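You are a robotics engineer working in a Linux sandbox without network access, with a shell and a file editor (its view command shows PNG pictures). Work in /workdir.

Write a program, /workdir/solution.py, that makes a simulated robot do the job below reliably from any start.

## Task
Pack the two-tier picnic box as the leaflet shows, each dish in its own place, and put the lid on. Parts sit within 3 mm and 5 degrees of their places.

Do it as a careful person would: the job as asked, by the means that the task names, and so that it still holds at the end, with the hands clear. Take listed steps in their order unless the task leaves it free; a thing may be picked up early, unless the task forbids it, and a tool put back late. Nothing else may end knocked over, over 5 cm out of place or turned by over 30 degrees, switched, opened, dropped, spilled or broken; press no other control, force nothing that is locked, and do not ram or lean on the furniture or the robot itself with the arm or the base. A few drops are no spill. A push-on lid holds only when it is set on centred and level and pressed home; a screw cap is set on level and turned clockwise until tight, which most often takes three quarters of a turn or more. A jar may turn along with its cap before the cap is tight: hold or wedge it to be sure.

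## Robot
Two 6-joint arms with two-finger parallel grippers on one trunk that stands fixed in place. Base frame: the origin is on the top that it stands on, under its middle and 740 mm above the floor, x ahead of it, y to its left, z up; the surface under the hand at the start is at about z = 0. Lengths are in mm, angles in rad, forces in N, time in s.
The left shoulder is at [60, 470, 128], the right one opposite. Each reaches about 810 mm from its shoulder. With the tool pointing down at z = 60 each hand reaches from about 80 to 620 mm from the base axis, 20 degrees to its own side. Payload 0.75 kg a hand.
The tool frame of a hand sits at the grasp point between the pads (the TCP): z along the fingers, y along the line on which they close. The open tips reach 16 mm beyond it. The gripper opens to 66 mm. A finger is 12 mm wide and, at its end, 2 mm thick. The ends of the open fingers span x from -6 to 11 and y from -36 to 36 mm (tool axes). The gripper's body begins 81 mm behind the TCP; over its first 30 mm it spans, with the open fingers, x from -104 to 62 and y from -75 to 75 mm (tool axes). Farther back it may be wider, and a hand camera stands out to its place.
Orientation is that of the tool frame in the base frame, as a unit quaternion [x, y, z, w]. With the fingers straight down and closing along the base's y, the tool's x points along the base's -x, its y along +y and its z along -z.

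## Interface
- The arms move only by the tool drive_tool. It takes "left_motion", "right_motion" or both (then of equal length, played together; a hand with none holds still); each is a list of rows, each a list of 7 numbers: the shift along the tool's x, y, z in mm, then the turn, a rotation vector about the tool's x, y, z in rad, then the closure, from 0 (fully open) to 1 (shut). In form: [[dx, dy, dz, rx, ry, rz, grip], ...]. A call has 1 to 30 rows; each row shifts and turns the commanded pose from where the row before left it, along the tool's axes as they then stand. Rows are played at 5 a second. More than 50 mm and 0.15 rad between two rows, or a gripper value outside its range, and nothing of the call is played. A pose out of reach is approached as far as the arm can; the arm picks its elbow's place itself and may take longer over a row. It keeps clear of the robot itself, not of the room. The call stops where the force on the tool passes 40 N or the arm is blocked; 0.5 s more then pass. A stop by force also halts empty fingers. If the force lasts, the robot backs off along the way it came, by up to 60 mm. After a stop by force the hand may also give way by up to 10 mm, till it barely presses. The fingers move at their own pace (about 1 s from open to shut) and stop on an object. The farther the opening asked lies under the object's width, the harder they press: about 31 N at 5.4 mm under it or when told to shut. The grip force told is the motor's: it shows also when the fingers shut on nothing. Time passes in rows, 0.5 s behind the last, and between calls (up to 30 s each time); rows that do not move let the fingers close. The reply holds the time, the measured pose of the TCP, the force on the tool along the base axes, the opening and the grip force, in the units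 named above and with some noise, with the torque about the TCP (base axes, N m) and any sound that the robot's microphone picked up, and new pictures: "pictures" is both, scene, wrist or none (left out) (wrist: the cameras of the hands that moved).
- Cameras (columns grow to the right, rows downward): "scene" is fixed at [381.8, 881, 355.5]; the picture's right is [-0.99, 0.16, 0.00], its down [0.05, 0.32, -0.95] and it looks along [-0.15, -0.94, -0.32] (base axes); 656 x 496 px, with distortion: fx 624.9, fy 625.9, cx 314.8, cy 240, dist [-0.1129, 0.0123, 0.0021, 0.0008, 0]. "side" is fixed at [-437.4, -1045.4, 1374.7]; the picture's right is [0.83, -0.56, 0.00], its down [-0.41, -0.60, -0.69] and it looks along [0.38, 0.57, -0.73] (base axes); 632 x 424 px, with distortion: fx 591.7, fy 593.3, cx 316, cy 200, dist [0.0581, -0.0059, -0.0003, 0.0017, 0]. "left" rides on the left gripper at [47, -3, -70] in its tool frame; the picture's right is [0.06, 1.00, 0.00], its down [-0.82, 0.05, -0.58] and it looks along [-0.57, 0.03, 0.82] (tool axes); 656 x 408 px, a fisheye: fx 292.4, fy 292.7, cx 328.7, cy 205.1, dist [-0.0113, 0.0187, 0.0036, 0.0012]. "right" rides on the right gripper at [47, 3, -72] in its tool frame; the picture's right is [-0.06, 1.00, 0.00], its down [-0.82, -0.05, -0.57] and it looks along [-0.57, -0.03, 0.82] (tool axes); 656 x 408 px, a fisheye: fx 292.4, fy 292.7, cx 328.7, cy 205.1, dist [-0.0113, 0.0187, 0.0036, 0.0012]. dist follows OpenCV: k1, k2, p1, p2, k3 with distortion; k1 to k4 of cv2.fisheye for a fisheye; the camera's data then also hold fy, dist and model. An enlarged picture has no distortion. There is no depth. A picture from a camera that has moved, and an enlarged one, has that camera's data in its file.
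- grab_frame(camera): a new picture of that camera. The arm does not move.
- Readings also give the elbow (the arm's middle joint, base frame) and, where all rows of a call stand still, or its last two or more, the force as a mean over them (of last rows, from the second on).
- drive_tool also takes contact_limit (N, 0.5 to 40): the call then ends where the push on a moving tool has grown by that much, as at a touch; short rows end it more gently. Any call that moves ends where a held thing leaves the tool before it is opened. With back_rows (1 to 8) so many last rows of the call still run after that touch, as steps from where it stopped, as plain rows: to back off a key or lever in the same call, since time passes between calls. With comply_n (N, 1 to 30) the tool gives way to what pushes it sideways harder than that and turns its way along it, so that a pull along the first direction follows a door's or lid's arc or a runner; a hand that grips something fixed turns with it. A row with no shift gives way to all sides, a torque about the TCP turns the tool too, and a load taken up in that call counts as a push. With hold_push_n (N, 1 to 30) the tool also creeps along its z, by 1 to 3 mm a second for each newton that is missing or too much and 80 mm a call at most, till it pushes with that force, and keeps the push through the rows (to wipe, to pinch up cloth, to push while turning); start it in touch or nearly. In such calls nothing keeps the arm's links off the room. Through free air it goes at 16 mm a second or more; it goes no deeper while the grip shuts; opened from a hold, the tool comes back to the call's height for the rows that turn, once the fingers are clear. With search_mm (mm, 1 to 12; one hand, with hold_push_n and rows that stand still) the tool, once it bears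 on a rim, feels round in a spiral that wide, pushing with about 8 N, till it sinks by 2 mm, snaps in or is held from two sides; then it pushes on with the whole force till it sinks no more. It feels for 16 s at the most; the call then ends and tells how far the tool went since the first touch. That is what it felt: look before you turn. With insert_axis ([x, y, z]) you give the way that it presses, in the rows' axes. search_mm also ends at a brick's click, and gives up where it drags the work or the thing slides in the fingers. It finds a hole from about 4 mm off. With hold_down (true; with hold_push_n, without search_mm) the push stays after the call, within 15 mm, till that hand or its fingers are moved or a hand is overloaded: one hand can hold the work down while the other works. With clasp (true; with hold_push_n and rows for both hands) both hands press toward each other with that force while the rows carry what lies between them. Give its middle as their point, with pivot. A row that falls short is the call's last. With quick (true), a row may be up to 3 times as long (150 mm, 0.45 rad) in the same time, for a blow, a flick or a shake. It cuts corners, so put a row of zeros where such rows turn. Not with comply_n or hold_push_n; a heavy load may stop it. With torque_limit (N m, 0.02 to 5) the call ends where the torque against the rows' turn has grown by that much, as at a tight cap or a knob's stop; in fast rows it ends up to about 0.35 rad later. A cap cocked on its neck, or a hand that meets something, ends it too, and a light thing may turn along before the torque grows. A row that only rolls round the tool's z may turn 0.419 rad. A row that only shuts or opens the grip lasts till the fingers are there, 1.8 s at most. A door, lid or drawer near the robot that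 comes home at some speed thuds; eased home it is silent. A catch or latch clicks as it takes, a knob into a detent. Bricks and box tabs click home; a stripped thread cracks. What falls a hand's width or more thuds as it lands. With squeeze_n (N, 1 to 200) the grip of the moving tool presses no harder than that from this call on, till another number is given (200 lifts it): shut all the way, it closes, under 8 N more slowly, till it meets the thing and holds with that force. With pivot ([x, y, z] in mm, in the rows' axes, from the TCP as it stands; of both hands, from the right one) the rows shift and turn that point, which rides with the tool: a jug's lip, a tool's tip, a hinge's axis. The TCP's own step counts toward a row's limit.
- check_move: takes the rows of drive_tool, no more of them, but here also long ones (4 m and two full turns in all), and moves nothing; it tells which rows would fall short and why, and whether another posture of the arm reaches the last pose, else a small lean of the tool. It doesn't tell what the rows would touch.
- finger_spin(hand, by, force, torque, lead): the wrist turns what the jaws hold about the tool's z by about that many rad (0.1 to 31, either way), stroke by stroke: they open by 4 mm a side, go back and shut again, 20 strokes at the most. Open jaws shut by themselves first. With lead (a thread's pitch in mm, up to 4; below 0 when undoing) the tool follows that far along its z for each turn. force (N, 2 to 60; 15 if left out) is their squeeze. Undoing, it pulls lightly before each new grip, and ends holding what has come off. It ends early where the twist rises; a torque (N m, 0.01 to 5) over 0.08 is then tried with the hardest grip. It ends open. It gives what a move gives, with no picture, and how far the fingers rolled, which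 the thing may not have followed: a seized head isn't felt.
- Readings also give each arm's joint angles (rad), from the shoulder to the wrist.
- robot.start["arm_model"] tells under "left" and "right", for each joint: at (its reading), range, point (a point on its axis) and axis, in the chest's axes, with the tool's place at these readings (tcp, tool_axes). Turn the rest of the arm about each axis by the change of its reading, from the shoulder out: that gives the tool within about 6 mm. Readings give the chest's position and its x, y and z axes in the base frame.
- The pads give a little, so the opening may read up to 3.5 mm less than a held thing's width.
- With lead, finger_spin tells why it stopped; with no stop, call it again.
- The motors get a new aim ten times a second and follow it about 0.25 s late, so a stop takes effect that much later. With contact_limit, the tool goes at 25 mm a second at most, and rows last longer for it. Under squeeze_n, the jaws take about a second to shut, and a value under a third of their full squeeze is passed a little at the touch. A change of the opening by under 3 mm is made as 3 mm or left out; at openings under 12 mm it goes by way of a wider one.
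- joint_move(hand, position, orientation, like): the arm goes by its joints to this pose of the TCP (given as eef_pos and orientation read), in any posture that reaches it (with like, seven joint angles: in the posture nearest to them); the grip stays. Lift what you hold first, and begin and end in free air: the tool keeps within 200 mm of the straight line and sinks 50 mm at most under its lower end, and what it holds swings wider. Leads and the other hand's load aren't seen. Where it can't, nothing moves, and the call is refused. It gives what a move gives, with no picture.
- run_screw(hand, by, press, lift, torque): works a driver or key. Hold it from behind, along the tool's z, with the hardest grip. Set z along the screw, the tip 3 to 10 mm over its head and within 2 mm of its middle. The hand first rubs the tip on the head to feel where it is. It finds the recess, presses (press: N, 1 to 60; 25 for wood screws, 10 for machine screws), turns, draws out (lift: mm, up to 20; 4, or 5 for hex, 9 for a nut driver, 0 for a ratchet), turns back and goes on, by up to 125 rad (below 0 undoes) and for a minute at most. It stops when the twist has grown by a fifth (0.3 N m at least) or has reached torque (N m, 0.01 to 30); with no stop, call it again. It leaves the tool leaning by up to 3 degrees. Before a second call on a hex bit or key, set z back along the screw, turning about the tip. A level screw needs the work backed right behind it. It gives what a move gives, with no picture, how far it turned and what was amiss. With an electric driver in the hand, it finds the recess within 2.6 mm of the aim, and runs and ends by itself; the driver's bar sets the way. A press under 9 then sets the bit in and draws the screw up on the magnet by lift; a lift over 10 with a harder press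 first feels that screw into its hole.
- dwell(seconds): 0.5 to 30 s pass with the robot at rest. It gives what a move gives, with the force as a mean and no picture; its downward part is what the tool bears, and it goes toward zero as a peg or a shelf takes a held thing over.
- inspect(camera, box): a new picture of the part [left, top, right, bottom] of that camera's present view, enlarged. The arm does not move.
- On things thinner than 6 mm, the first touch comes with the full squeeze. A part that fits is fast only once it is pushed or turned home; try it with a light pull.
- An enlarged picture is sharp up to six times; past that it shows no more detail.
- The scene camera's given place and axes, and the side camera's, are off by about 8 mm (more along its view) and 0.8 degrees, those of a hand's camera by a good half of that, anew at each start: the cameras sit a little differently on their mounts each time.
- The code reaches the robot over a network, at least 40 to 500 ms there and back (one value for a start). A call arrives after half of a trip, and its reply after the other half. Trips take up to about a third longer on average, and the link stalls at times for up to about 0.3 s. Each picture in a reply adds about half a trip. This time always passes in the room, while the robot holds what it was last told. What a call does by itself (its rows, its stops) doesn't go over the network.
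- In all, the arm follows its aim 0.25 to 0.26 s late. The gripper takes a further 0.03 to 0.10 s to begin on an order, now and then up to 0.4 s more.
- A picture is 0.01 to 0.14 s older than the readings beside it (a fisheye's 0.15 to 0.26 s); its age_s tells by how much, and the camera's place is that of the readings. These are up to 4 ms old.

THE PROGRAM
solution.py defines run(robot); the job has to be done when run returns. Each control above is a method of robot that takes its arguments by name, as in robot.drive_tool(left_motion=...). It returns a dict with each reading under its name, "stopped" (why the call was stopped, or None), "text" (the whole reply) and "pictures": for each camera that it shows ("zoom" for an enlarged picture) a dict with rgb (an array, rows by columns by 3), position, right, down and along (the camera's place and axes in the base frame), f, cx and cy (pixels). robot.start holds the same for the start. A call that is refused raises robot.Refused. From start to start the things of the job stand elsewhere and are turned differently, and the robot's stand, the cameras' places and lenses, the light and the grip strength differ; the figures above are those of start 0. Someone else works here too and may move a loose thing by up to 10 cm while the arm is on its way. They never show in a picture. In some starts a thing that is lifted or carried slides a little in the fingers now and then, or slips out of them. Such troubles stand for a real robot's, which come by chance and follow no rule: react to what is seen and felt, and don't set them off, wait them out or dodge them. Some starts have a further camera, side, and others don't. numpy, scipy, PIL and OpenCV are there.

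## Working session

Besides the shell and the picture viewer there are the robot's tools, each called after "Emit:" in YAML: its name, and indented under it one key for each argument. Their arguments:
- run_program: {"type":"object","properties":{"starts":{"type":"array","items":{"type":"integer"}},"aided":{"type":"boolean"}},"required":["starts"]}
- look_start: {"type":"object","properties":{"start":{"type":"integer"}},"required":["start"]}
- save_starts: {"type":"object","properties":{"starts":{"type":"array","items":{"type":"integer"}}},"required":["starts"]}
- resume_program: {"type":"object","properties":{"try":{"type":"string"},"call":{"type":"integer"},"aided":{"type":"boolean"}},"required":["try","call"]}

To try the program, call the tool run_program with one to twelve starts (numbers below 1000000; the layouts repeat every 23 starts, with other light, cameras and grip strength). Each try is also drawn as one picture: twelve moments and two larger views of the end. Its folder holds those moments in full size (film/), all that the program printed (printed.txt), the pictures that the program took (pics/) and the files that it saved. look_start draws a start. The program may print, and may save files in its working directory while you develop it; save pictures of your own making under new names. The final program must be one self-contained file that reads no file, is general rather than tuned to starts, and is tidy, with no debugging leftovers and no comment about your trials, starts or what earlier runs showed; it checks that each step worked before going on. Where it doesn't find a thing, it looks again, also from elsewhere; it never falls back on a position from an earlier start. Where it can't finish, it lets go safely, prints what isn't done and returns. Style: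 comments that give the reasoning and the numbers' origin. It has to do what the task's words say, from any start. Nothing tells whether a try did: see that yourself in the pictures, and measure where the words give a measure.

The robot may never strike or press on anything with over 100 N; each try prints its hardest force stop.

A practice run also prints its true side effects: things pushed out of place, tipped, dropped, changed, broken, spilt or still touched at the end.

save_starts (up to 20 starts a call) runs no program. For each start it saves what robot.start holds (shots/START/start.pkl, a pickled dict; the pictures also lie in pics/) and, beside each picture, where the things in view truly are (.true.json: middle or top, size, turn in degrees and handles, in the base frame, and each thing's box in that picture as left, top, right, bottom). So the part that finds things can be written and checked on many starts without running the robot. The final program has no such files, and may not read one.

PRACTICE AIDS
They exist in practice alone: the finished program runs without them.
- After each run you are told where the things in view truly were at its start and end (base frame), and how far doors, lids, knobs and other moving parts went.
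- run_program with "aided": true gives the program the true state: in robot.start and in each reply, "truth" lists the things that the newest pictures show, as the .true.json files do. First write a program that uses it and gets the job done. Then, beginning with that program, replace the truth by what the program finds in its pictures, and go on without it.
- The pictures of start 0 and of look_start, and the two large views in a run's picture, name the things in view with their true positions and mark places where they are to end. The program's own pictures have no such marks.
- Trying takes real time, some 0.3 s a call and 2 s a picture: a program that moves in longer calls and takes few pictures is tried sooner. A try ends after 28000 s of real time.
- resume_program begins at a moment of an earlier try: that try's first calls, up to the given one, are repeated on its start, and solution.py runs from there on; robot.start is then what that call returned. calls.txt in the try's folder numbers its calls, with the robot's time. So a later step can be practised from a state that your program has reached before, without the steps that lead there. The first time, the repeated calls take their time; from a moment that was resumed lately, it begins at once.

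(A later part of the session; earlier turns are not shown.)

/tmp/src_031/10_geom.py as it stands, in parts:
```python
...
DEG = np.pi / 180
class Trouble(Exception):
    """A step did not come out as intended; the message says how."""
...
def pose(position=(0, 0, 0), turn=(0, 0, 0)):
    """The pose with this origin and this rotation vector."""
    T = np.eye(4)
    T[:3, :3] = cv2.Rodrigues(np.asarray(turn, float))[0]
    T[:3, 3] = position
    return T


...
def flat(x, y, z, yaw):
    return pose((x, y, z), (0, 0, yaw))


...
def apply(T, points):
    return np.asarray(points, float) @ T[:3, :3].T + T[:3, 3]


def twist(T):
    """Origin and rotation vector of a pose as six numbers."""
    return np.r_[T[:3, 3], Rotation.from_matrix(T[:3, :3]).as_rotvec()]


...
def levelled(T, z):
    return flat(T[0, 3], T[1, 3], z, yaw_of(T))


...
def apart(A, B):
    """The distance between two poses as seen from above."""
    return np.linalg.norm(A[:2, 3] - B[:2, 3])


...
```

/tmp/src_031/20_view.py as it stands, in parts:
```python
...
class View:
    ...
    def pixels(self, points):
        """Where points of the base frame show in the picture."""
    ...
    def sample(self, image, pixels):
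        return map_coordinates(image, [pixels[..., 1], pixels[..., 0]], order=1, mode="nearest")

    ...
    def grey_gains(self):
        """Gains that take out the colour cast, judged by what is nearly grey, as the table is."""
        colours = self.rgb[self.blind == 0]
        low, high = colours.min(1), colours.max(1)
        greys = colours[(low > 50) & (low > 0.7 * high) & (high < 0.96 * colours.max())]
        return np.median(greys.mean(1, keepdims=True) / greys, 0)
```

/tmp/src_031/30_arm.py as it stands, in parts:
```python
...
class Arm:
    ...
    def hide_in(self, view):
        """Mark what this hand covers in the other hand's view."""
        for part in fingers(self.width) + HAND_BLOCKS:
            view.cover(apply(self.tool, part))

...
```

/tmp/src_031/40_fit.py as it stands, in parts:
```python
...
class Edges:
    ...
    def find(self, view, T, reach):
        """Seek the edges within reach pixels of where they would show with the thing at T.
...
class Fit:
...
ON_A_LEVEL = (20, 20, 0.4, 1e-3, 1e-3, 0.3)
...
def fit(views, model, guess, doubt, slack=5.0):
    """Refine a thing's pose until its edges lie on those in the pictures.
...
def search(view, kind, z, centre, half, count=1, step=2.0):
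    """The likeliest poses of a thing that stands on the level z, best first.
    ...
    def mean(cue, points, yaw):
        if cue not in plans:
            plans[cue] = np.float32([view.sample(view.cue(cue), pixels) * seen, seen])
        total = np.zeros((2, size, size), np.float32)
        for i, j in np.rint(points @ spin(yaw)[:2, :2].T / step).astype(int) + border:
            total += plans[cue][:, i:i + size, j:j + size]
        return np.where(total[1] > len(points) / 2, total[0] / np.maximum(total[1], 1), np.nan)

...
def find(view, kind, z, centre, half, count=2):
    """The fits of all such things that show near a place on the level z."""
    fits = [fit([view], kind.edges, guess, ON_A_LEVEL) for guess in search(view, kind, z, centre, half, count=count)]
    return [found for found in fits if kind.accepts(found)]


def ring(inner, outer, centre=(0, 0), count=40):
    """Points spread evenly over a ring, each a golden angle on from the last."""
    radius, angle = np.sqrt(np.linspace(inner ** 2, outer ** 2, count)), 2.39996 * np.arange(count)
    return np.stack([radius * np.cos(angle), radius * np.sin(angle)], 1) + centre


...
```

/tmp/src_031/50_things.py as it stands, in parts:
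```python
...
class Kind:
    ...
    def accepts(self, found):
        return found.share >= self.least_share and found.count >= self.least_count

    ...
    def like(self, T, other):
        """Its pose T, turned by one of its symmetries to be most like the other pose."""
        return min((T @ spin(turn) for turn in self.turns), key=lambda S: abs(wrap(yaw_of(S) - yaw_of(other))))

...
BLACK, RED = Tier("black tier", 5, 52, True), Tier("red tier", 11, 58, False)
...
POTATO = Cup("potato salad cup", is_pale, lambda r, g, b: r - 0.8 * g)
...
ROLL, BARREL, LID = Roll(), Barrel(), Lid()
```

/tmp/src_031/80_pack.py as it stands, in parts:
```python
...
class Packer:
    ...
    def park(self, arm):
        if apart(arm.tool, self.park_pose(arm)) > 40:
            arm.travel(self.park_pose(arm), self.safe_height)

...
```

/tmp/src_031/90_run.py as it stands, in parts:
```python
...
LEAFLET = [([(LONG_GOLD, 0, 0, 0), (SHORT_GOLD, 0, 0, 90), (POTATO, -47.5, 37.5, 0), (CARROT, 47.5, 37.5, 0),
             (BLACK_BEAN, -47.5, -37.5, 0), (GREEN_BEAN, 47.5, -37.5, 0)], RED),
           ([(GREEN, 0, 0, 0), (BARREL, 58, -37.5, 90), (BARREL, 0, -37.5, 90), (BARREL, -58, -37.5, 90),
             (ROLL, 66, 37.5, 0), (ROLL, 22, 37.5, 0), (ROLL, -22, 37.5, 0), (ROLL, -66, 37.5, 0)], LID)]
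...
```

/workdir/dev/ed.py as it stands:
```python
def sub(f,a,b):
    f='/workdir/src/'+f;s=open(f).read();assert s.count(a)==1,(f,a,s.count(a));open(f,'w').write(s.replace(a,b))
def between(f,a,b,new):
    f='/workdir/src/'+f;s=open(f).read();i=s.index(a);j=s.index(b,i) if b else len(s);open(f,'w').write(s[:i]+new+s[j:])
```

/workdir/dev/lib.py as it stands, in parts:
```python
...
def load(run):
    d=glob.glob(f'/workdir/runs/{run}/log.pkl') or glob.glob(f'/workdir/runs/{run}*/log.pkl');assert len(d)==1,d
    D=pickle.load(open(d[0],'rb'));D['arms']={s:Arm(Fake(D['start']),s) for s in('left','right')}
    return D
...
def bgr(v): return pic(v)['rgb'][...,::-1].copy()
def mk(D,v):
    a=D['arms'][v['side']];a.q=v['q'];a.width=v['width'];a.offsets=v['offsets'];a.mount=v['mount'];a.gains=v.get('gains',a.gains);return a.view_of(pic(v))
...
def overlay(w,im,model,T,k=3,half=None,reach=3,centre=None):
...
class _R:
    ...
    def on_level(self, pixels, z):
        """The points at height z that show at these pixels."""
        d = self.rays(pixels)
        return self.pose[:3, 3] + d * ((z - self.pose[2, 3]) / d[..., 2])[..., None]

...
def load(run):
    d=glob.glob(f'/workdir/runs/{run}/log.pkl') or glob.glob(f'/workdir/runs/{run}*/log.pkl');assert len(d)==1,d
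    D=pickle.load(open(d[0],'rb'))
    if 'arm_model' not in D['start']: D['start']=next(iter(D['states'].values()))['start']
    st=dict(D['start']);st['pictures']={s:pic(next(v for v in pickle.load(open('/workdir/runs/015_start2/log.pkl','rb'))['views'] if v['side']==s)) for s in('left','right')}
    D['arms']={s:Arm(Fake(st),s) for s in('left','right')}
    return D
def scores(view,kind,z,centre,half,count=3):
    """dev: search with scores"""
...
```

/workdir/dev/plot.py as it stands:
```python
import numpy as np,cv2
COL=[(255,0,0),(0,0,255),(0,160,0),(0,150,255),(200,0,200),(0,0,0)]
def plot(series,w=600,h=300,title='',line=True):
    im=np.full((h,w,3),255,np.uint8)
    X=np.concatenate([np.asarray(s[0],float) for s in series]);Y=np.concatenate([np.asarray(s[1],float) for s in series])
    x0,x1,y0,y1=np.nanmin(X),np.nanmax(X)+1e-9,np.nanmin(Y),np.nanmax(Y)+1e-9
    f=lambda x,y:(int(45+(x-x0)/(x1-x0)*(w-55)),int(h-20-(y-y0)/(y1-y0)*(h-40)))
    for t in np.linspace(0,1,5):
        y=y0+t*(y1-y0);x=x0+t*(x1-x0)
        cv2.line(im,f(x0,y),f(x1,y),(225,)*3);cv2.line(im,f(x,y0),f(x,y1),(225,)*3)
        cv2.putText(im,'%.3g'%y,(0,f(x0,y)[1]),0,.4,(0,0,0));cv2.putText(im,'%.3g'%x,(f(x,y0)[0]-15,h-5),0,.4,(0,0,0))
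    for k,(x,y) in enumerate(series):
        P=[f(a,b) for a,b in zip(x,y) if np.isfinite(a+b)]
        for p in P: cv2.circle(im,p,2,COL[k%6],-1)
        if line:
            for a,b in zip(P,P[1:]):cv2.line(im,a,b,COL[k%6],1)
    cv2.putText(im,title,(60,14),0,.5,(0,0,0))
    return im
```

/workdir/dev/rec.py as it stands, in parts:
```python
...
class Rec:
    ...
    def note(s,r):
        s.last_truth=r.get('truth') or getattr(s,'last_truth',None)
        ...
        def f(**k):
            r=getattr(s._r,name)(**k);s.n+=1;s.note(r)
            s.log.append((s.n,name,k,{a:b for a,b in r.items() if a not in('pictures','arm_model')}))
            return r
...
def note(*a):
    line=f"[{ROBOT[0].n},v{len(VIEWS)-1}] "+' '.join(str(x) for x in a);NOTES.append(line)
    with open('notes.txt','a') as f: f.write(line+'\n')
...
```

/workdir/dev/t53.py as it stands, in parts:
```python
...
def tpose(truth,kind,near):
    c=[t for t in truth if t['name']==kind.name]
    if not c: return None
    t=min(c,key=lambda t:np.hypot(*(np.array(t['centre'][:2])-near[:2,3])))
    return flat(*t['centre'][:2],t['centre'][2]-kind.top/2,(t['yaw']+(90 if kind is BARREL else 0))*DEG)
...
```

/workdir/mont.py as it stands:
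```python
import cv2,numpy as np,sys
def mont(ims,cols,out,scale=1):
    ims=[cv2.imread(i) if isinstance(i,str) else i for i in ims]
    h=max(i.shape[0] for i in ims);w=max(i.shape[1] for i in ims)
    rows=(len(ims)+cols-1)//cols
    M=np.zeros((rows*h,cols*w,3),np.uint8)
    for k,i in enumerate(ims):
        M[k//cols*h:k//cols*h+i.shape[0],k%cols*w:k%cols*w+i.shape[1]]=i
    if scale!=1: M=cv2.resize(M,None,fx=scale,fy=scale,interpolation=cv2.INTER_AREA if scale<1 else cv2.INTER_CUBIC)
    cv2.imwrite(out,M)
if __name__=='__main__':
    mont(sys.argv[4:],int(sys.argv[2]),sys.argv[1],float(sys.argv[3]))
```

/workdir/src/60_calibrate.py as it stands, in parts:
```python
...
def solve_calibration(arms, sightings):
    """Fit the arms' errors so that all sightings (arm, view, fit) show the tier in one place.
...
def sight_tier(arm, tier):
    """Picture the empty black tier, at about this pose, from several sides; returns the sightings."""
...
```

```bash
cd /workdir && python3 - <<'EOF'
exec(open('dev/ed.py').read())
between('80_pack.py','        for _ in range(3):\n            sightings = []','    def take_stock','''        for _ in range(3):
            sightings = []
            for arm in self.arms:
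                sightings += sight_tier(arm, self.box)
                self.park(arm)
            # Four views leave an arm's twelve errors doubly determined.
            while all(sum(each is arm for each, *_ in sightings) >= 4 for arm in self.arms):
                box, errors, disagreement = solve_calibration(self.arms, sightings)
                note("calibrated", twist(box)[[0, 1, 5]], len(sightings), round(disagreement.max(), 1))  #D
                if disagreement.max() < 4:
                    self.box = self.first_box = box
                    for arm in self.arms:
                        arm.offsets, arm.mount = errors[arm]
                    return
                del sightings[disagreement.argmax()]
            if sightings:
                self.box = levelled(sightings[-1][2].pose, 0)
        raise Trouble("the black tier is not to be seen well enough")

''')
EOF
dev/n.sh 031_start51 30 80 | grep -i "seen\|plan"; dev/n.sh 031_start51 160 285; cat dev/t53.py; python3 dev/show.py 031_start51 3 .8 15 16 82 105 107 108
```

```text
[162,v58] box 127 0.99 [-0. -0.2 -0. 0. 0. -0.]
[162,v58] box 106 1.0 [-0. -1. 0.2 -0.1 0. -0.1]
[162,v58] seen 104 0.48 [-0. -0.5 -0.1 -0.6 0.2 -0.2] err[1.1 -0.9 0.2 -0.2]
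[162,v58] result [-0. -0.5 -0.1 -0.6 0.2 -0.2]
[162,v58] STATE short gold divider 0 162
[210,v81] plan potato salad cup R 3.4 (0, 15, 13, ([5. , 27.4])) 22 22
[212,v82] TROUBLE it is not where it was
[214,v83] box from above 120 1.0 [0.1 -0.9 0. -0.1 0. -0.2]
[257,v104] plan potato salad cup R 3.4 (0, 15, 13, ([5. , 27.3])) 22 22
[259,v105] sight 39 0.81 err[-0.3 -0.2 0.2 0.]
[262,v105] at grasp [0.7 0.6]
[263,v105] width 50.1 2.5
[266,v106] in hand 37 0.77 [0. 0.3 0.3 0.2 -2.2 -0.] err[-0.7 0.9 2.3 0.]
[266,v106] box 47 1.0 [-0.8 -0.2 0.3 -0. -0. 0.]
[270,v106] down [-0.3 -0.8 3.8 -0.2 0.3 -0.1]
[274,v107] box 78 1.0 [0.3 0.2 0. 0. 0. -0.]
[274,v107] TROUBLE it is not where it was
[279,v108] box from above 121 1.0 [0.8 0.2 0. 0. 0. 0.]
exec(open('dev/lib.py').read())
import re
ALL={k.name:k for k in(POTATO,CARROT,BLACK_BEAN,GREEN_BEAN,ROLL,BARREL)}
def tpose(truth,kind,near):
    c=[t for t in truth if t['name']==kind.name]
    if not c: return None
    t=min(c,key=lambda t:np.hypot(*(np.array(t['centre'][:2])-near[:2,3])))
    return flat(*t['centre'][:2],t['centre'][2]-kind.top/2,(t['yaw']+(90 if kind is BARREL else 0))*DEG)
def tbox(truth,red,prev):
    g=lambda n:[t for t in truth if n in t['name']]
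    if red: R=g('red tier');return flat(*R[0]['centre'][:2],46,R[0]['yaw']%180*DEG-np.pi) if R else prev
    L,S=g('long gold'),g('short gold')
    return flat(*(np.array(L[0]['centre'][:2])+S[0]['centre'][:2])/2,0,L[0]['yaw']%180*DEG-np.pi) if L and S else prev
def cases(pat):
  for r in sorted(glob.glob(f'runs/{pat}*')):
    D=load(r[5:]);V=D['views'];N=open(r+'/notes.txt').read().split('\n');name=None
    for i,l in enumerate(N):
        m=re.match(r'\[(\d+),v(\d+)\]\s+(.*)',l)
        if not m: continue
        if m[3].startswith('plan'): name=re.match(r'plan ([a-z ]+) ',m[3])[1]
        if m[3].startswith('in hand'):
            k=int(m[2]);rest=[x for x in N[i+1:i+8] if 'down' in x or 'TROUBLE' in x]
            if rest and 'down' in rest[0]: yield r[5:],D,ALL[name],V[k-1],V[k],V[k+1],int(rest[0][1:].split(',')[0])
def tool_at(D,v,n):
    a=D['arms'][v['side']];a.offsets=v['offsets'];a.take_in([x[3] for x in D['log'] if x[0]==n][0]);return a.tool
if __name__=='__main__':
  rows={}
  for r,D,kind,v0,v,v2,ndown in cases(sys.argv[1]):
    red=kind in(ROLL,BARREL);tier=RED if red else BLACK;w=mk(D,v);guess=v['tool']@v['held']
    B=tbox(v['truth'],red,None);T=tpose(v['truth'],kind,guess)
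    if B is None or T is None: continue
    w2=mk(D,v);w2.cover(apply(guess,kind.corners()));box=fit([w2],tier.edges,v['box'],(3,3,1,.004,.004,.02)).pose
    C=B@inv(box);out=[]
    for play in(None,kind.play,(4,1,.1,.01,.03,.05),(4,.3,.1,.003,.01,.05),(1,.3,.1,.003,.003,.05)):
        F=guess if play is None else fit([w.uncovered()],kind.held_edges,guess,play).pose
        e=(C@F)[:3,3]-T[:3,3];out+=list(e@v['tool'][:3,:3][:,:2])+[e[2]]
    T2=tpose(v2['truth'],kind,guess);B2=tbox(v2['truth'],red,B)
    pred=C@tool_at(D,v,ndown)@inv(C@v['tool'])@T
    e=T2[:3,3]-pred[:3,3];e[2]=0;out+=list(e@v['tool'][:3,:3][:,:2])
    rows.setdefault('cup' if isinstance(kind,Cup) else kind.name,[]).append(out)
  for k,x in rows.items():
    x=np.array(x);print(k,len(x));print(' mean',x.mean(0));print(' std ',x.std(0));print(' max ',np.abs(x).max(0))
```

View /workdir/v/a.png

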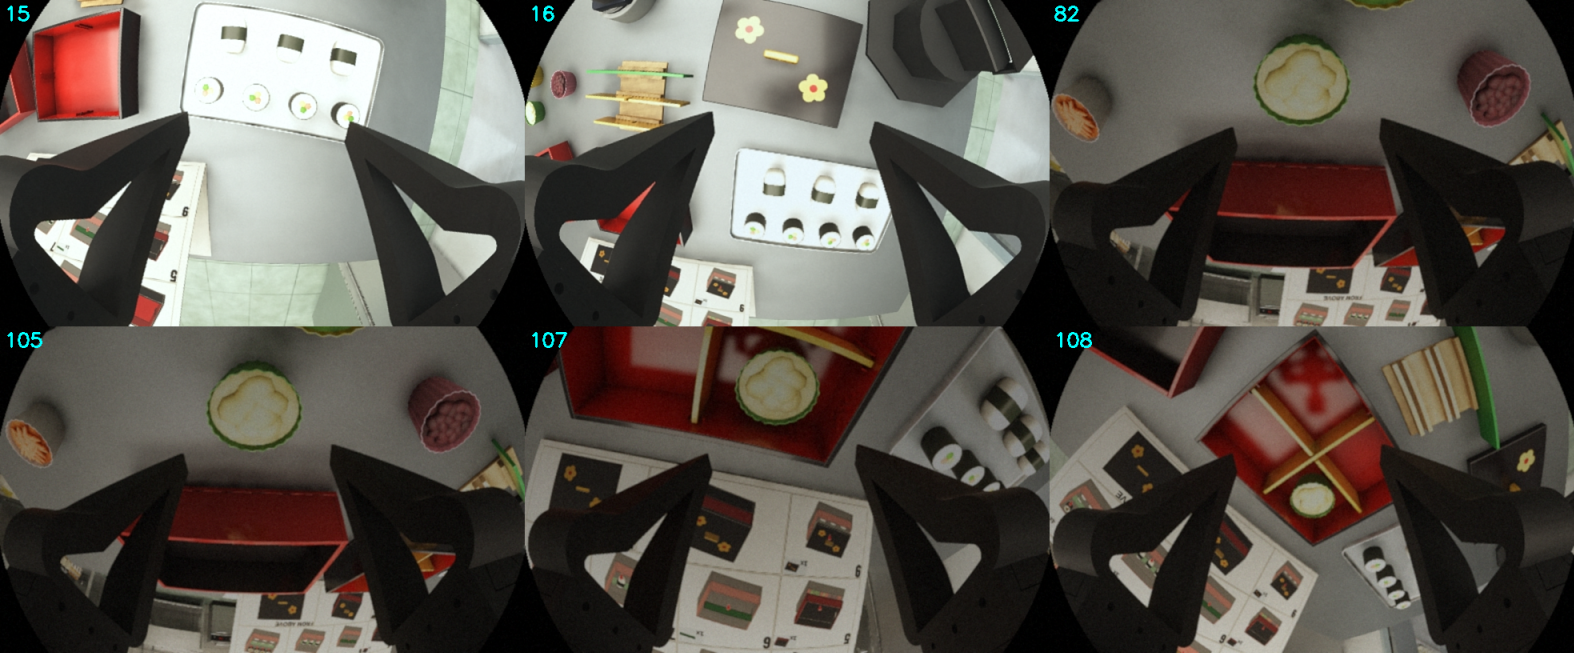

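```bash
cd /workdir && cat > dev/t62.py <<'EOF'
exec(open('dev/t53.py').read().split("if __name__")[0])
for run in sorted(glob.glob('runs/02[5-9]_*/log.pkl')+glob.glob('runs/031_*/log.pkl')):
    run=run.split('/')[1];D=load(run);V=D['views'];out=run
    if len(V)<30 or V[0]['offsets'].any(): continue
    for side in('left','right'):
        g=[]
        for v in [v for v in V if v['side']==side][:9]:
            v=dict(v);v['gains']=np.ones(3);w=mk(D,v);c=w.rgb[w.blind==0];low,high=c.min(1),c.max(1)
            gr=c[(low>50)&(low>.7*high)&(high<.96*c.max())];g.append(np.median(gr.mean(1)))
        out+=f' {side[0]} {np.round(g).astype(int)}'
    for kind,r in((POTATO,15),(ROLL,13)):
        b=[]
        for v in V:
            if v['tag']==kind.name and v['truth'] and v['picture'].get('model')=='fisheye':
                T=tpose(v['truth'],kind,v['tool'])
                if T is None or apart(T,v['tool'])>40 or v['held'] is not None: continue
                w=mk(D,v);P=apply(T,np.c_[ring(r-2,r),np.full(40,kind.top-(8 if kind is POTATO else 0))]);b.append(int(np.median(w.sample(w.rgb[...,0],w.pixels(P)))))
        out+=f' {kind.name[:3]} {b[:4]}'
    print(out)
EOF
python3 dev/t62.py
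```

```text
025_start13 l [160 138 153 158 179 156 167 170 189] r [164 162 143 152 178 127 156 159 165] pot [241, 230] sus []
025_start14 l [137 118 133 141 135 132 145 142 164] r [150 151 146 147 156 130 140 156 154] pot [215, 210] sus [182, 185, 209, 214]
028_start15 l [141 135 148 169 154 153 152 180 170] r [178 175 164 161 171 166 158 186 181] pot [238, 222] sus [181, 193, 224, 230]
028_start17 l [160 150 167 157 176 159 170 186 177] r [142 156 163 143 166 132 149 147 158] pot [234, 214] sus [218, 244, 235, 236]
028_start21 l [172 169 183 171 176 181 186 196 209] r [165 177 151 163 162 138 165 174 172] pot [219, 239] sus []
028_start37 l [146 132 153 149 156 153 159 161 165] r [161 163 135 141 156 131 143 153 159] pot [224, 240] sus [236, 237, 244, 243]
029_start15 l [141 135 146 170 153 155 152 180 170] r [178 176 164 162 171 166 158 187 184] pot [238, 236] sus [185, 197, 231, 232]
029_start16 l [157 148 153 155 173 158 146 167 179] r [156 154 151 142 169 138 148 152 154] pot [210, 229] sus [217, 214, 224, 210]
029_start17 l [160 150 167 157 176 159 170 186 177] r [142 157 163 142 167 132 148 154 152] pot [218, 203] sus [211, 244, 231, 222]
029_start18 l [166 163 175 166 195 179 176 204 198] r [144 156 148 163 178 146 152 163 165] pot [205, 200] sus [230, 243, 214, 204]
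029_start19 l [151 150 167 151 171 165 164 188 191] r [162 148 154 143 165 136 145 140 153] pot [215, 231] sus [240, 245, 231, 231]
029_start20 l [150 136 158 152 163 165 155 198 185] r [155 161 139 148 158 145 143 162 168] pot [236, 238] sus [201, 228, 220, 207]
029_start22 l [139 142 156 152 148 162 132 170 171] r [153 158 158 162 159 141 143 143 150] pot [223, 232] sus [198, 221, 229, 223]
029_start23 l [148 155 167 160 161 159 152 170 181] r [182 172 173 155 177 149 167 185 183] pot [238, 238, 238] sus []
031_start46 l [158 139 154 161 179 155 163 152 142] r [140 145 140 148 150 139 144 153 156] pot [226, 208, 217] sus [223, 250, 225, 208]
031_start48 l [151 132 156 148 148 151 143 190 176] r [147 139 144 129 164 133 141 139 156] pot [223, 203] sus [219, 236, 241, 231]
031_start49 l [167 169 181 171 174 162 188 199 205] r [177 171 158 171 182 152 162 174 178] pot [231, 231, 231, 224] sus [164, 196, 209, 219]
031_start50 l [154 149 173 166 169 159 168 193 177] r [164 165 160 152 175 136 145 171 170] pot [225, 218, 235] sus [205, 211, 237, 239]
031_start51 l [161 152 174 174 191 180 170 205 199] r [102  98  92  97 103  98  96  96  95] pot [136, 133, 134, 140] sus []
031_start52 l [165 142 153 151 168 157 146 184 180] r [160 158 144 162 163 152 148 159 170] pot [234, 235] sus [224, 231, 222, 232]
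031_start53 l [147 133 146 148 160 160 149 168 181] r [151 161 131 139 160 124 139 161 151] pot [221, 197] sus [223, 228, 219, 233]
031_start54 l [159 155 164 160 195 156 175 208 199] r [165 160 168 173 186 154 149 160 165] pot [242, 232] sus [234, 250, 243, 234]
031_start63 l [146 135 153 136 150 153 147 180 172] r [135 153 139 145 149 124 130 145 137] pot [227, 200, 179] sus [220, 242, 221, 221]
```

```bash
cd /workdir && python3 - <<'EOF'
exec(open('dev/ed.py').read())
between('20_view.py','    def grey_gains',None,'''    def grey_gains(self):
        """Gains that take out the colour cast, judged by what is nearly grey, as the table is.

        They also bring the table's brightness into the range for which the cues are made.
        """
        colours = self.rgb[self.blind == 0]
        low, high = colours.min(1), colours.max(1)
        greys = colours[(low > 0.2 * colours.max()) & (low > 0.7 * high) & (high < 0.96 * colours.max())]
        level = np.median(greys)
        return np.median(greys.mean(1, keepdims=True) / greys, 0) * np.clip(level, 155, 210) / level
''')
EOF
cat > dev/t63.py <<'EOF'
exec(open('dev/t53.py').read().split("if __name__")[0])
ims=[];tot={}
for run in sorted(glob.glob('runs/029_*/log.pkl')+glob.glob('runs/031_*/log.pkl')):
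    run=run.split('/')[1];D=load(run);V=D['views'];N=open(f'runs/{run}/notes.txt').read()
    for k in re.findall(r',v(\d+)\]\s+box from above',N):
        v=V[int(k)]
        if v['tag']!='check' and not(run.endswith('51') and int(k)==108): continue
        if run.endswith('51'):
            u=dict([x for x in V if x['side']=='right' and x['offsets'].any()][0]);u['gains']=np.ones(3);v['gains']=mk(D,u).grey_gains();print(v['gains'])
        red=v['box'][2,3]>20;tier=RED if red else BLACK;w=mk(D,v);box=tier.like(find(w,tier,v['box'][2,3],v['box'][:2,3],120,1)[0].pose,v['box'])
        if len(sys.argv)>1: tier.hide_in(w,box)
        im=bgr(v);bad=0
        for kind in({c[0] for c in LEAFLET[red][0]}):
            if not isinstance(kind,Dish): continue
            z=box[2,3]+tier.floor;F=[fit([w],kind.edges,g,ON_A_LEVEL) for g in search(w,kind,z,box[:2,3],90,count=8)]
            for c in LEAFLET[red][0]:
                if c[0] is not kind: continue
                G=box@flat(c[1],c[2],tier.floor,c[3]*DEG);f=[f for f in F if apart(f.pose,G)<8];ok=bool(f) and kind.accepts(f[0]);t=tot.setdefault((kind.name,c[1]),[0,0]);t[0]+=ok;t[1]+=1
                if not ok:
                    g=fit([w],kind.edges,G,ON_A_LEVEL);print(run,k,kind.name,c[1],f and (f[0].count,round(f[0].share,2)),'direct',g.count,round(g.share,2),[s for s,_ in scores(w,kind,z,G[:2,3],6,1)])
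                    ims.append(overlay(w,im,kind.edges,g.pose,k=3,half=40))
print(tot);mont(ims[:24],8,'v/a.png',.8)
EOF
python3 dev/t63.py h
```

```text
Traceback (most recent call last):
  File "/workdir/dev/t63.py", line 13, in <module>
    for kind in({c[0] for c in LEAFLET[red][0]}):
                               ~~~~~~~^^^^^
TypeError: list indices must be integers or slices, not numpy.bool
```

```bash
cd /workdir && sed -i "s/red=v\['box'\]\[2,3\]>20/red=bool(v['box'][2,3]>20)/" dev/t63.py && python3 dev/t63.py h
```

```text
029_start15 49 potato salad cup -47.5 [] direct 37 0.77 [0.18]
029_start15 49 black bean cup -47.5 (10, np.float64(0.3)) direct 28 0.97 [0.52]
029_start15 92 rice barrel 58 [] direct 38 0.64 [0.02]
029_start16 51 potato salad cup -47.5 [] direct 41 0.85 [0.07]
029_start16 51 black bean cup -47.5 [] direct 30 0.97 [0.35]
029_start16 98 rice barrel 58 [] direct 31 0.65 []
029_start17 53 potato salad cup -47.5 [] direct 41 0.85 [0.17]
029_start17 53 black bean cup -47.5 [] direct 31 1.0 [0.4]
029_start17 98 rice barrel 58 [] direct 33 0.65 []
029_start18 53 potato salad cup -47.5 [] direct 34 0.71 [0.24]
029_start18 53 black bean cup -47.5 [] direct 29 0.94 [0.46]
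029_start18 110 rice barrel 58 [] direct 34 0.68 []
029_start18 110 rice barrel 0 [] direct 42 0.72 [0.47]
029_start19 47 potato salad cup -47.5 [] direct 41 0.85 [0.26]
029_start19 47 black bean cup -47.5 [] direct 30 1.0 [0.39]
029_start19 97 rice barrel 58 [] direct 40 0.66 [0.26]
029_start20 50 potato salad cup -47.5 [] direct 40 0.83 [0.16]
029_start20 96 rice barrel 58 [] direct 36 0.64 []
029_start22 54 potato salad cup -47.5 [] direct 42 0.88 [0.14]
029_start22 54 black bean cup -47.5 [] direct 29 0.97 [0.24]
029_start22 122 rice barrel 58 [] direct 35 0.64 []
029_start23 56 potato salad cup -47.5 [] direct 38 0.79 [0.22]
029_start23 56 black bean cup -47.5 [] direct 29 1.0 [0.43]
031_start46 77 potato salad cup -47.5 [] direct 40 0.83 [0.11]
031_start46 131 rice barrel 58 [] direct 31 0.69 []
031_start48 60 black bean cup -47.5 [] direct 28 0.9 [0.39]
031_start48 114 rice barrel 58 [] direct 31 0.65 []
031_start49 60 potato salad cup -47.5 [] direct 36 0.75 [0.26]
031_start49 60 black bean cup -47.5 [] direct 32 0.97 [0.47]
031_start49 106 rice barrel 58 [] direct 28 0.68 []
031_start49 106 rice barrel 0 [] direct 44 0.76 [0.45]
031_start50 54 black bean cup -47.5 [] direct 30 0.94 [0.41]
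031_start50 105 rice barrel 58 [] direct 41 0.67 [0.42]
[1.56 1.6  1.73]
031_start51 108 potato salad cup -47.5 [] direct 35 0.73 [0.16]
031_start51 108 black bean cup -47.5 [] direct 7 0.22 []
031_start51 108 carrot salad cup 47.5 [] direct 7 0.15 []
031_start51 108 green bean cup 47.5 [] direct 11 0.23 []
031_start52 46 potato salad cup -47.5 [] direct 36 0.75 [0.17]
031_start52 46 black bean cup -47.5 [] direct 29 0.97 [0.36]
031_start52 98 rice barrel 58 [] direct 39 0.66 [0.23]
031_start53 53 potato salad cup -47.5 [] direct 41 0.85 [0.22]
031_start53 53 black bean cup -47.5 [] direct 29 0.91 [0.32]
031_start53 101 rice barrel 58 [] direct 31 0.63 []
031_start54 50 potato salad cup -47.5 [] direct 35 0.73 [0.14]
031_start54 50 black bean cup -47.5 [] direct 25 0.89 [0.44]
031_start54 105 rice barrel 58 [] direct 34 0.64 []
031_start63 59 potato salad cup -47.5 [] direct 38 0.79 [0.16]
031_start63 59 black bean cup -47.5 [] direct 30 1.0 [0.29]
031_start63 110 rice barrel 58 [] direct 36 0.57 [0.48]
{('potato salad cup', -47.5): [2, 17], ('black bean cup', -47.5): [np.int64(2), 17], ('carrot salad cup', 47.5): [16, 17], ('green bean cup', 47.5): [16, 17], ('sushi roll', 66): [15, 15], ('sushi roll', 22): [15, 15], ('sushi roll', -22): [15, 15], ('sushi roll', -66): [15, 15], ('rice barrel', 58): [0, 15], ('rice barrel', 0): [13, 15], ('rice barrel', -58): [15, 15]}
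```

View /workdir/v/a.png

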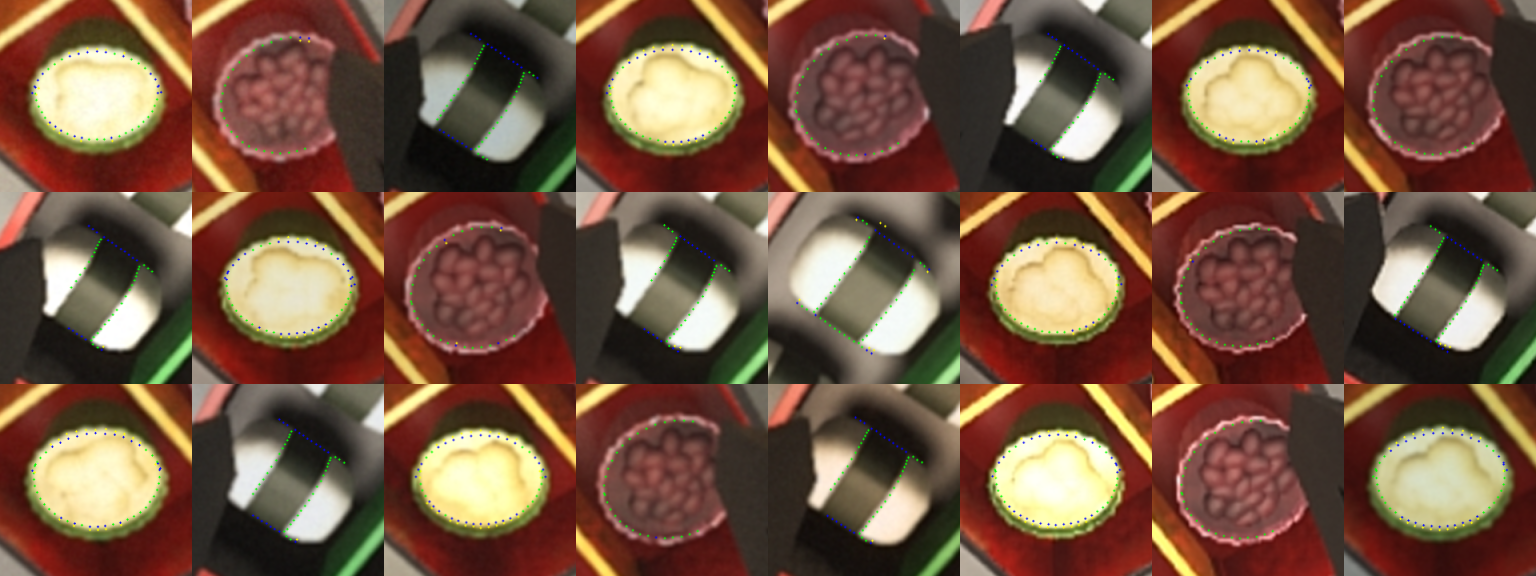

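```bash
cd /workdir && cp v/a.png v/c.png && python3 - <<'EOF'
exec(open('dev/lib.py').read())
D=load('029_start15');V=D['views']
mont([bgr(V[49]),bgr(V[92])],2,'v/b.png',1.2)
EOF
```

```text
(no output)
```

View /workdir/v/b.png

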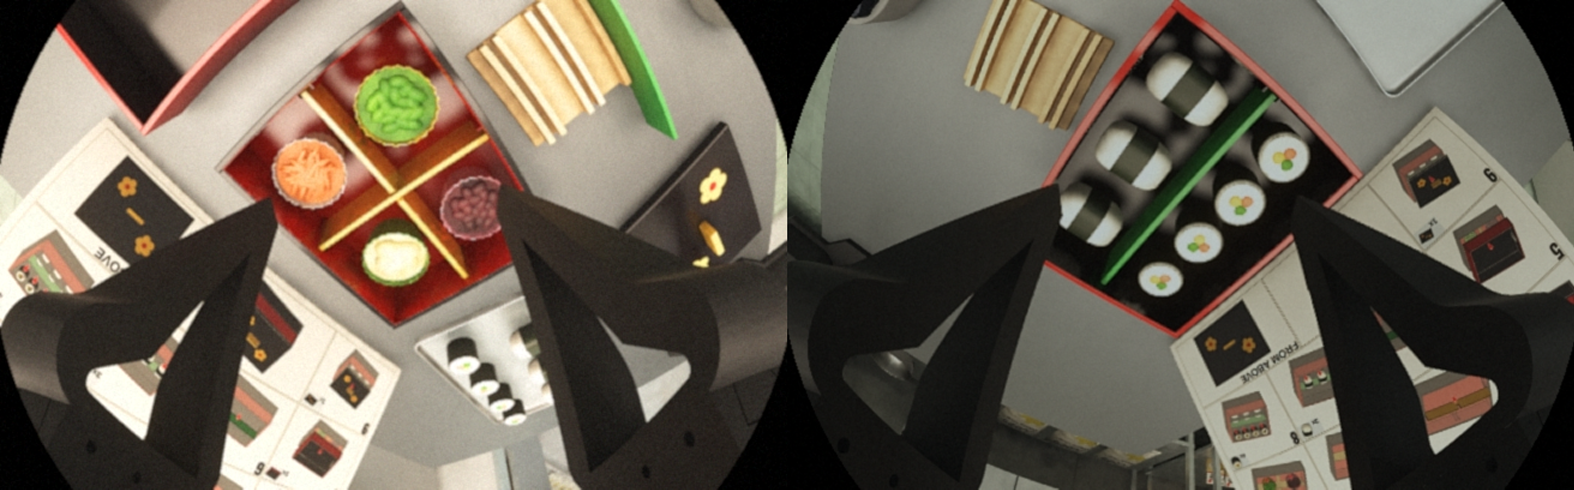

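```bash
cd /workdir && cat > dev/t64.py <<'EOF'
exec(open('dev/t53.py').read().split("if __name__")[0])
POTATO.least_score=.03;tp=[];fp=[]
for run in sorted(glob.glob('runs/029_*/log.pkl')+glob.glob('runs/031_*/log.pkl')):
    run=run.split('/')[1];D=load(run);V=D['views']
    S=[v for v in V if v['tag']=='' and v['offsets'].any()][:12]
    if not S: continue
    T=[t for v in V if v['truth'] for t in v['truth'] if 'potato' in t['name']][0]
    G={s:mk(D,{**[v for v in S if v['side']==s][0],'gains':np.ones(3)}).grey_gains() for s in('left','right')}
    for v in S:
        v['gains']=G[v['side']];w=mk(D,v);c=w.on_level(np.array([328,110]),0)[:2]
        for s,g in scores(w,POTATO,0,c,220,3):
            f=fit([w],POTATO.edges,g,ON_A_LEVEL);d=np.hypot(*(f.pose[:2,3]-T['centre'][:2]))
            (tp if d<15 else fp).append((s,f.count,round(f.share,2)))
tp=np.array(tp);fp=np.array(fp);print(len(tp),np.percentile(tp,[0,10,25,50,90],axis=0));print(fp[(fp[:,0]>.05)&(fp[:,2]>.45)],len(fp))
EOF
python3 dev/t64.py; sed -i "s/r'plan (\[a-z \]+) '/r'plan ([a-z ]+?) [LR\\\\d]'/" dev/t53.py; grep -n "plan (" dev/t53.py; python3 dev/t53.py 031; cat dev/t54.py; python3 dev/t54.py 031
```

```text
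20:        if m[3].startswith('plan'): name=re.match(r'plan ([a-z ]+?) [LR\d]',m[3])[1]
cup 43
 mean [-0.06 -0.35  0.19 -0.11 -0.15  1.1  -0.8  -0.17  0.21 -0.43 -0.19  0.23 -0.34 -0.2   0.23 -0.66 -0.26]
 std  [0.64 0.55 0.78 0.62 0.41 0.91 0.71 0.42 0.76 0.6  0.41 0.76 0.58 0.41 0.76 0.81 0.42]
 max  [1.57 1.65 2.07 1.38 1.07 5.58 2.91 1.04 2.02 1.89 1.03 1.98 1.72 1.04 1.98 2.16 1.03]
rice barrel 41
 mean [-0.22  0.03  0.18 -0.22 -0.03 -0.88  0.57  0.06  0.17  0.06  0.    0.17 -0.06  0.02  0.17  0.18  0.23]
 std  [0.57 0.71 0.8  0.58 0.93 0.54 0.87 0.79 0.8  0.7  0.69 0.8  0.64 0.7  0.79 0.59 0.82]
 max  [1.75 1.64 2.6  1.75 1.95 2.21 3.29 2.1  2.59 2.15 1.78 2.58 1.73 1.79 2.56 1.34 1.98]
sushi roll 48
 mean [ 0.08 -0.37  0.51  0.25 -0.31 -0.73  0.85 -0.27  0.49  0.45 -0.28  0.48  0.24 -0.31  0.47  0.35  0.03]
 std  [1.06 0.57 1.38 0.9  0.57 0.84 0.98 0.66 1.38 0.85 0.57 1.38 0.78 0.54 1.37 0.51 0.63]
 max  [4.2  1.39 7.54 2.21 1.57 3.07 2.33 1.88 7.53 2.12 1.52 7.54 2.24 1.52 7.52 1.71 1.35]
exec(open('dev/t53.py').read().split("if __name__")[0])
rows={}
for r,D,kind,v0,v,v2,ndown in cases(sys.argv[1]):
    red=kind in(ROLL,BARREL);tier=RED if red else BLACK;w=mk(D,v);guess=v['tool']@v['held']
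    B=tbox(v['truth'],red,None);T=tpose(v['truth'],kind,guess)
    if B is None or T is None: continue
    w2=mk(D,v);w2.cover(apply(guess,kind.corners()));box=fit([w2],tier.edges,v['box'],(3,3,1,.004,.004,.02)).pose
    C=B@inv(box);out=[]
    for play in(None,(1e-3,1,4,.01,.03,.05),(1e-3,1,1e-3,1e-4,1e-4,.05)):
        F=guess if play is None else fit([w.uncovered()],kind.held_edges,guess,play).pose
        e=(C@F)[:3,3]-T[:3,3];out+=list(e@v['tool'][:3,:3][:,:2])+[wrap(yaw_of(C@F)-yaw_of(T),np.pi)/DEG*(not kind.is_round)]
    T2=tpose(v2['truth'],kind,guess);B2=tbox(v2['truth'],red,B)
    w=mk(D,v2);box=fit([w],tier.edges,v2['box'],(3,3,1,.004,.004,.02)).pose
    g=v2['box']@inv(B2)@levelled(T2,B2[2,3]+tier.floor)
    for gg in(g,box@inv(B2)@levelled(T2,B2[2,3]+tier.floor)):
        f=kind.locate(w,gg);e=(B2@inv(box)@f.pose)[:3,3]-T2[:3,3] if f else np.zeros(3);e[2]=0;out+=list(e@v['tool'][:3,:3][:,:2])
    rows.setdefault('cup' if isinstance(kind,Cup) else kind.name,[]).append(out)
    if kind is ROLL: print(r,v['call'],v['side'][0],v['width'],np.array(out),(T[2,3]-(C@guess)[2,3]).round(1))
for k,x in rows.items():
    x=np.array(x);print(k,len(x));print(' mean',x.mean(0));print(' std ',x.std(0));print(' max ',np.abs(x).max(0))
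031_start46 477 l 30.7 [ 0.62 -0.57  0.    0.81 -0.53  0.    0.62 -0.63  0.    0.24 -0.15  0.26 -0.15] -0.6
031_start46 506 r 30.2 [ 0.05 -0.2   0.    0.28  0.57  0.    0.06  0.04  0.   -0.12 -0.07 -0.37 -0.07] -0.8
031_start46 527 l 31.5 [ 0.93 -0.91 -0.    1.09 -0.5  -0.    0.94 -0.39 -0.   -0.55  0.22 -0.43  0.21] -0.9
031_start46 550 l 30.9 [ 1.02 -1.03 -0.    1.16 -0.86 -0.    1.02 -0.95 -0.    0.29 -0.16  0.27 -0.16] -1.0
031_start46 572 l 30.4 [ 0.3  -0.95 -0.    0.52 -0.33 -0.    0.31 -0.31 -0.   -0.25  0.22 -0.14  0.21] -1.0
031_start46 594 l 29.6 [-0.09 -0.73  0.   -0.08 -0.34  0.   -0.1  -0.83  0.   -1.45 -0.76 -1.53 -0.74] -1.8
031_start48 395 l 31.9 [-0.83 -0.41  0.   -0.8  -0.11  0.   -0.83  0.08  0.   -0.1   0.04 -0.19  0.04] 1.4
031_start48 416 r 31.9 [ 0.94  0.51  0.    1.11  0.09  0.    0.94  0.38  0.    0.65 -0.    0.66 -0.  ] -0.5
031_start48 435 l 31.9 [-0.74 -0.76 -0.   -0.87 -0.45 -0.   -0.74 -0.44 -0.   -0.2  -0.17 -0.28 -0.17] 2.1
031_start48 450 l 31.9 [ 2.2  -0.98 -0.    2.22 -0.86 -0.    2.2  -1.25 -0.    0.63 -0.69  0.6  -0.69] -0.9
031_start48 464 l 31.9 [-0.11 -0.15 -0.    0.16  0.11 -0.   -0.12  0.91 -0.   -0.02 -0.15  0.09 -0.16] -0.4
031_start48 481 l 31.5 [-0.41 -0.74 -0.   -0.45 -0.47 -0.   -0.41 -0.2  -0.   -0.22 -0.51 -0.29 -0.5 ] 2.1
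031_start48 497 l 31.5 [-0.94 -1.39  0.   -0.94 -0.97  0.   -0.94 -0.87  0.   -1.28 -0.6  -1.26 -0.61] 1.8
031_start49 414 l 30.4 [ 0.37  0.89  0.    0.47  0.8   0.    0.36  0.59  0.   -0.45 -0.62 -0.24 -0.66] 0.6
031_start49 438 r 31.5 [-0.32 -0.68  0.    0.02 -0.43  0.   -0.31 -0.19  0.   -0.   -0.27 -0.03 -0.27] -1.3
031_start49 459 l 30.4 [-0.38 -0.5  -0.   -0.34 -1.   -0.   -0.39 -0.89 -0.   -0.22 -0.5  -0.19 -0.51] -0.0
031_start49 481 l 31.8 [-0.1  -0.04  0.   -0.03 -0.6   0.   -0.1  -0.64  0.    0.14 -0.28  0.1  -0.27] 0.6
031_start49 499 l 31.1 [-0.73 -0.17  0.   -0.73 -0.34  0.   -0.74 -0.64  0.   -0.25 -0.14 -0.26 -0.13] -0.2
031_start50 402 l 30.9 [ 2.25 -0.8   0.    2.11 -0.21  0.    2.25 -0.62  0.    0.35 -0.03  0.41 -0.02] 0.7
031_start50 421 r 30.6 [-0.85  0.11  0.   -0.55  0.31  0.   -0.86 -1.36  0.   -0.46  0.14 -0.5   0.26] -1.3
031_start50 443 l 30.3 [-0.45  0.09 -0.   -0.02  0.07 -0.   -0.44  1.13 -0.    0.24 -0.05  0.13 -0.02] -0.8
031_start50 461 l 30.6 [ 0.15 -0.04 -0.    0.49  0.29 -0.    0.15  0.34 -0.   -0.35 -0.03 -0.3  -0.03] -0.7
031_start50 480 l 31.8 [ 1.1   0.38  0.    1.22  0.16  0.    1.1   0.3   0.   -0.2  -0.56 -0.22 -0.56] -0.0
031_start50 500 l 30.0 [-0.01 -1.09  0.   -0.   -1.03  0.   -0.   -0.57  0.   -0.41 -1.36 -0.53 -1.36] -1.3
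031_start52 339 l 30.1 [ 0.24 -0.17  0.    0.52  0.18  0.    0.25 -0.11  0.    0.04  0.39  0.06  0.39] -0.2
031_start52 358 r 29.9 [-1.08 -0.33  0.   -0.78 -0.58  0.   -1.08 -0.4   0.   -0.19 -0.07 -0.32  0.04] -0.6
031_start52 374 l 31.5 [ 0.19 -0.89 -0.    0.44 -0.61 -0.    0.2  -0.19 -0.   -0.58  0.1  -0.51  0.1 ] -1.1
031_start52 388 l 30.4 [ 0.62 -0.96 -0.    0.82 -0.67 -0.    0.62 -0.53 -0.    0.95  0.37  0.66  0.39] -0.7
031_start52 405 l 30.4 [ 0.24 -0.12  0.    0.54 -0.34  0.    0.24  0.28  0.   -0.54 -0.12 -0.43 -0.07] -0.7
031_start52 422 l 31.1 [ 0.03 -0.72  0.    0.05  0.04  0.    0.04 -0.16  0.   -1.17 -1.19 -1.19 -1.19] -1.8
031_start53 391 l 30.9 [-0.01 -0.1   0.    0.03 -0.    0.   -0.01 -0.06  0.    0.13  0.14  0.07  0.14] 0.3
031_start53 413 r 30.9 [-0.6   0.45  0.   -0.35  0.64  0.   -0.6   0.86  0.   -0.02  0.9  -0.18  0.9 ] -1.3
031_start53 433 l 30.9 [ 0.91 -0.27 -0.    0.77 -0.53 -0.    0.91 -0.06 -0.    0.1   0.01  0.2   0.01] 0.7
031_start53 453 l 32.0 [ 0.75 -0.52 -0.    0.77 -0.86 -0.    0.75 -0.83 -0.    0.56 -0.71  0.44 -0.71] 0.3
031_start53 472 l 31.6 [-0.68 -1.33  0.   -0.68 -1.55  0.   -0.68 -1.63  0.   -0.97 -0.84 -0.95 -0.86] -0.2
031_start54 380 l 31.9 [ 1.63  0.13  0.    1.74 -0.3   0.    1.64  0.95  0.   -0.1  -0.23 -0.11 -0.22] -0.9
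031_start54 401 r 30.9 [-0.2  -0.37  0.   -0.02 -0.13  0.   -0.2   0.15  0.    0.52  0.37  0.41  0.36] -1.0
031_start54 421 l 31.1 [ 0.22 -0.26 -0.    0.43 -0.48 -0.    0.21 -0.15 -0.   -0.18  0.28 -0.09  0.27] -0.8
031_start54 443 l 31.1 [ 0.67 -0.6   0.    0.88 -1.08  0.    0.67 -1.28  0.    0.62 -0.37  0.59 -0.36] -1.2
031_start54 459 l 31.3 [-0.04 -1.04  0.   -0.04 -0.82  0.   -0.04 -0.89  0.   -1.48 -0.15 -1.44 -0.15] -1.6
031_start54 476 l 30.9 [-0.28 -1.16 -0.   -0.63 -0.67 -0.   -0.28 -0.76 -0.   -1.11  0.93 -0.91  0.9 ] -0.3
031_start63 374 l 31.3 [ 0.48  0.73  0.    0.64  0.85  0.    0.49  1.38  0.    0.51 -0.29  0.51 -0.29] 0.2
031_start63 394 r 31.6 [ 0.46  0.25  0.    0.7   0.5   0.    0.46  0.44  0.   -0.01  0.34 -0.1   0.34] -1.0
031_start63 415 l 31.0 [-4.2   0.35 -0.   -1.51 -0.27 -0.   -4.21 -0.36 -0.    0.23  0.32  0.3   0.32] -7.5
031_start63 436 l 32.2 [ 1.27  0.53 -0.    1.41  0.36 -0.    1.26  0.01 -0.    0.04 -0.34  0.12 -0.34] -1.0
031_start63 455 l 31.3 [-0.51  0.38 -0.   -0.32 -0.37 -0.   -0.52 -0.8  -0.    0.21  0.03  0.34  0.03] 0.8
031_start63 474 l 31.3 [ 1.99 -0.53  0.    1.99 -0.68  0.    1.99 -0.49  0.   -1.07 -0.19 -1.03 -0.24] 0.0
031_start63 492 l 31.6 [-2.23 -1.04  0.   -2.21 -1.35  0.   -2.22 -0.55  0.   -1.73 -0.57 -1.25 -0.58] -0.5
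cup 43
 mean [-0.06 -0.35  0.   -0.11 -0.11  0.   -0.06 -0.18  0.   -0.03 -0.04 -0.03 -0.04]
 std  [0.64 0.55 0.   0.62 0.44 0.   0.64 0.42 0.   0.34 0.28 0.34 0.28]
 max  [1.57 1.65 0.   1.38 1.08 0.   1.57 1.11 0.   0.91 0.68 0.89 0.65]
rice barrel 41
 mean [-0.22  0.03  2.47 -0.22 -0.    2.51 -0.22 -0.04  2.59 -0.19  0.01 -0.19  0.  ]
 std  [0.57 0.71 7.32 0.58 0.84 8.18 0.57 0.99 7.87 0.42 0.4  0.44 0.4 ]
 max  [ 1.75  1.64 27.29  1.75  2.03 30.19  1.76  2.09 30.71  1.22  0.96  1.29  0.95]
sushi roll 48
 mean [ 0.08 -0.37  0.    0.25 -0.32  0.    0.08 -0.25  0.   -0.19 -0.15 -0.19 -0.15]
 std  [1.06 0.57 0.   0.9  0.54 0.   1.07 0.66 0.   0.6  0.45 0.56 0.45]
 max  [4.2  1.39 0.   2.22 1.55 0.   4.21 1.63 0.   1.73 1.36 1.53 1.36]Traceback (most recent call last):
  File "/workdir/dev/t64.py", line 8, in <module>
    G={s:mk(D,{**[v for v in S if v['side']==s][0],'gains':np.ones(3)}).grey_gains() for s in('left','right')}
                 ~~~~~~~~~~~~~~~~~~~~~~~~~~~~~~^^^
IndexError: list index out of range
```

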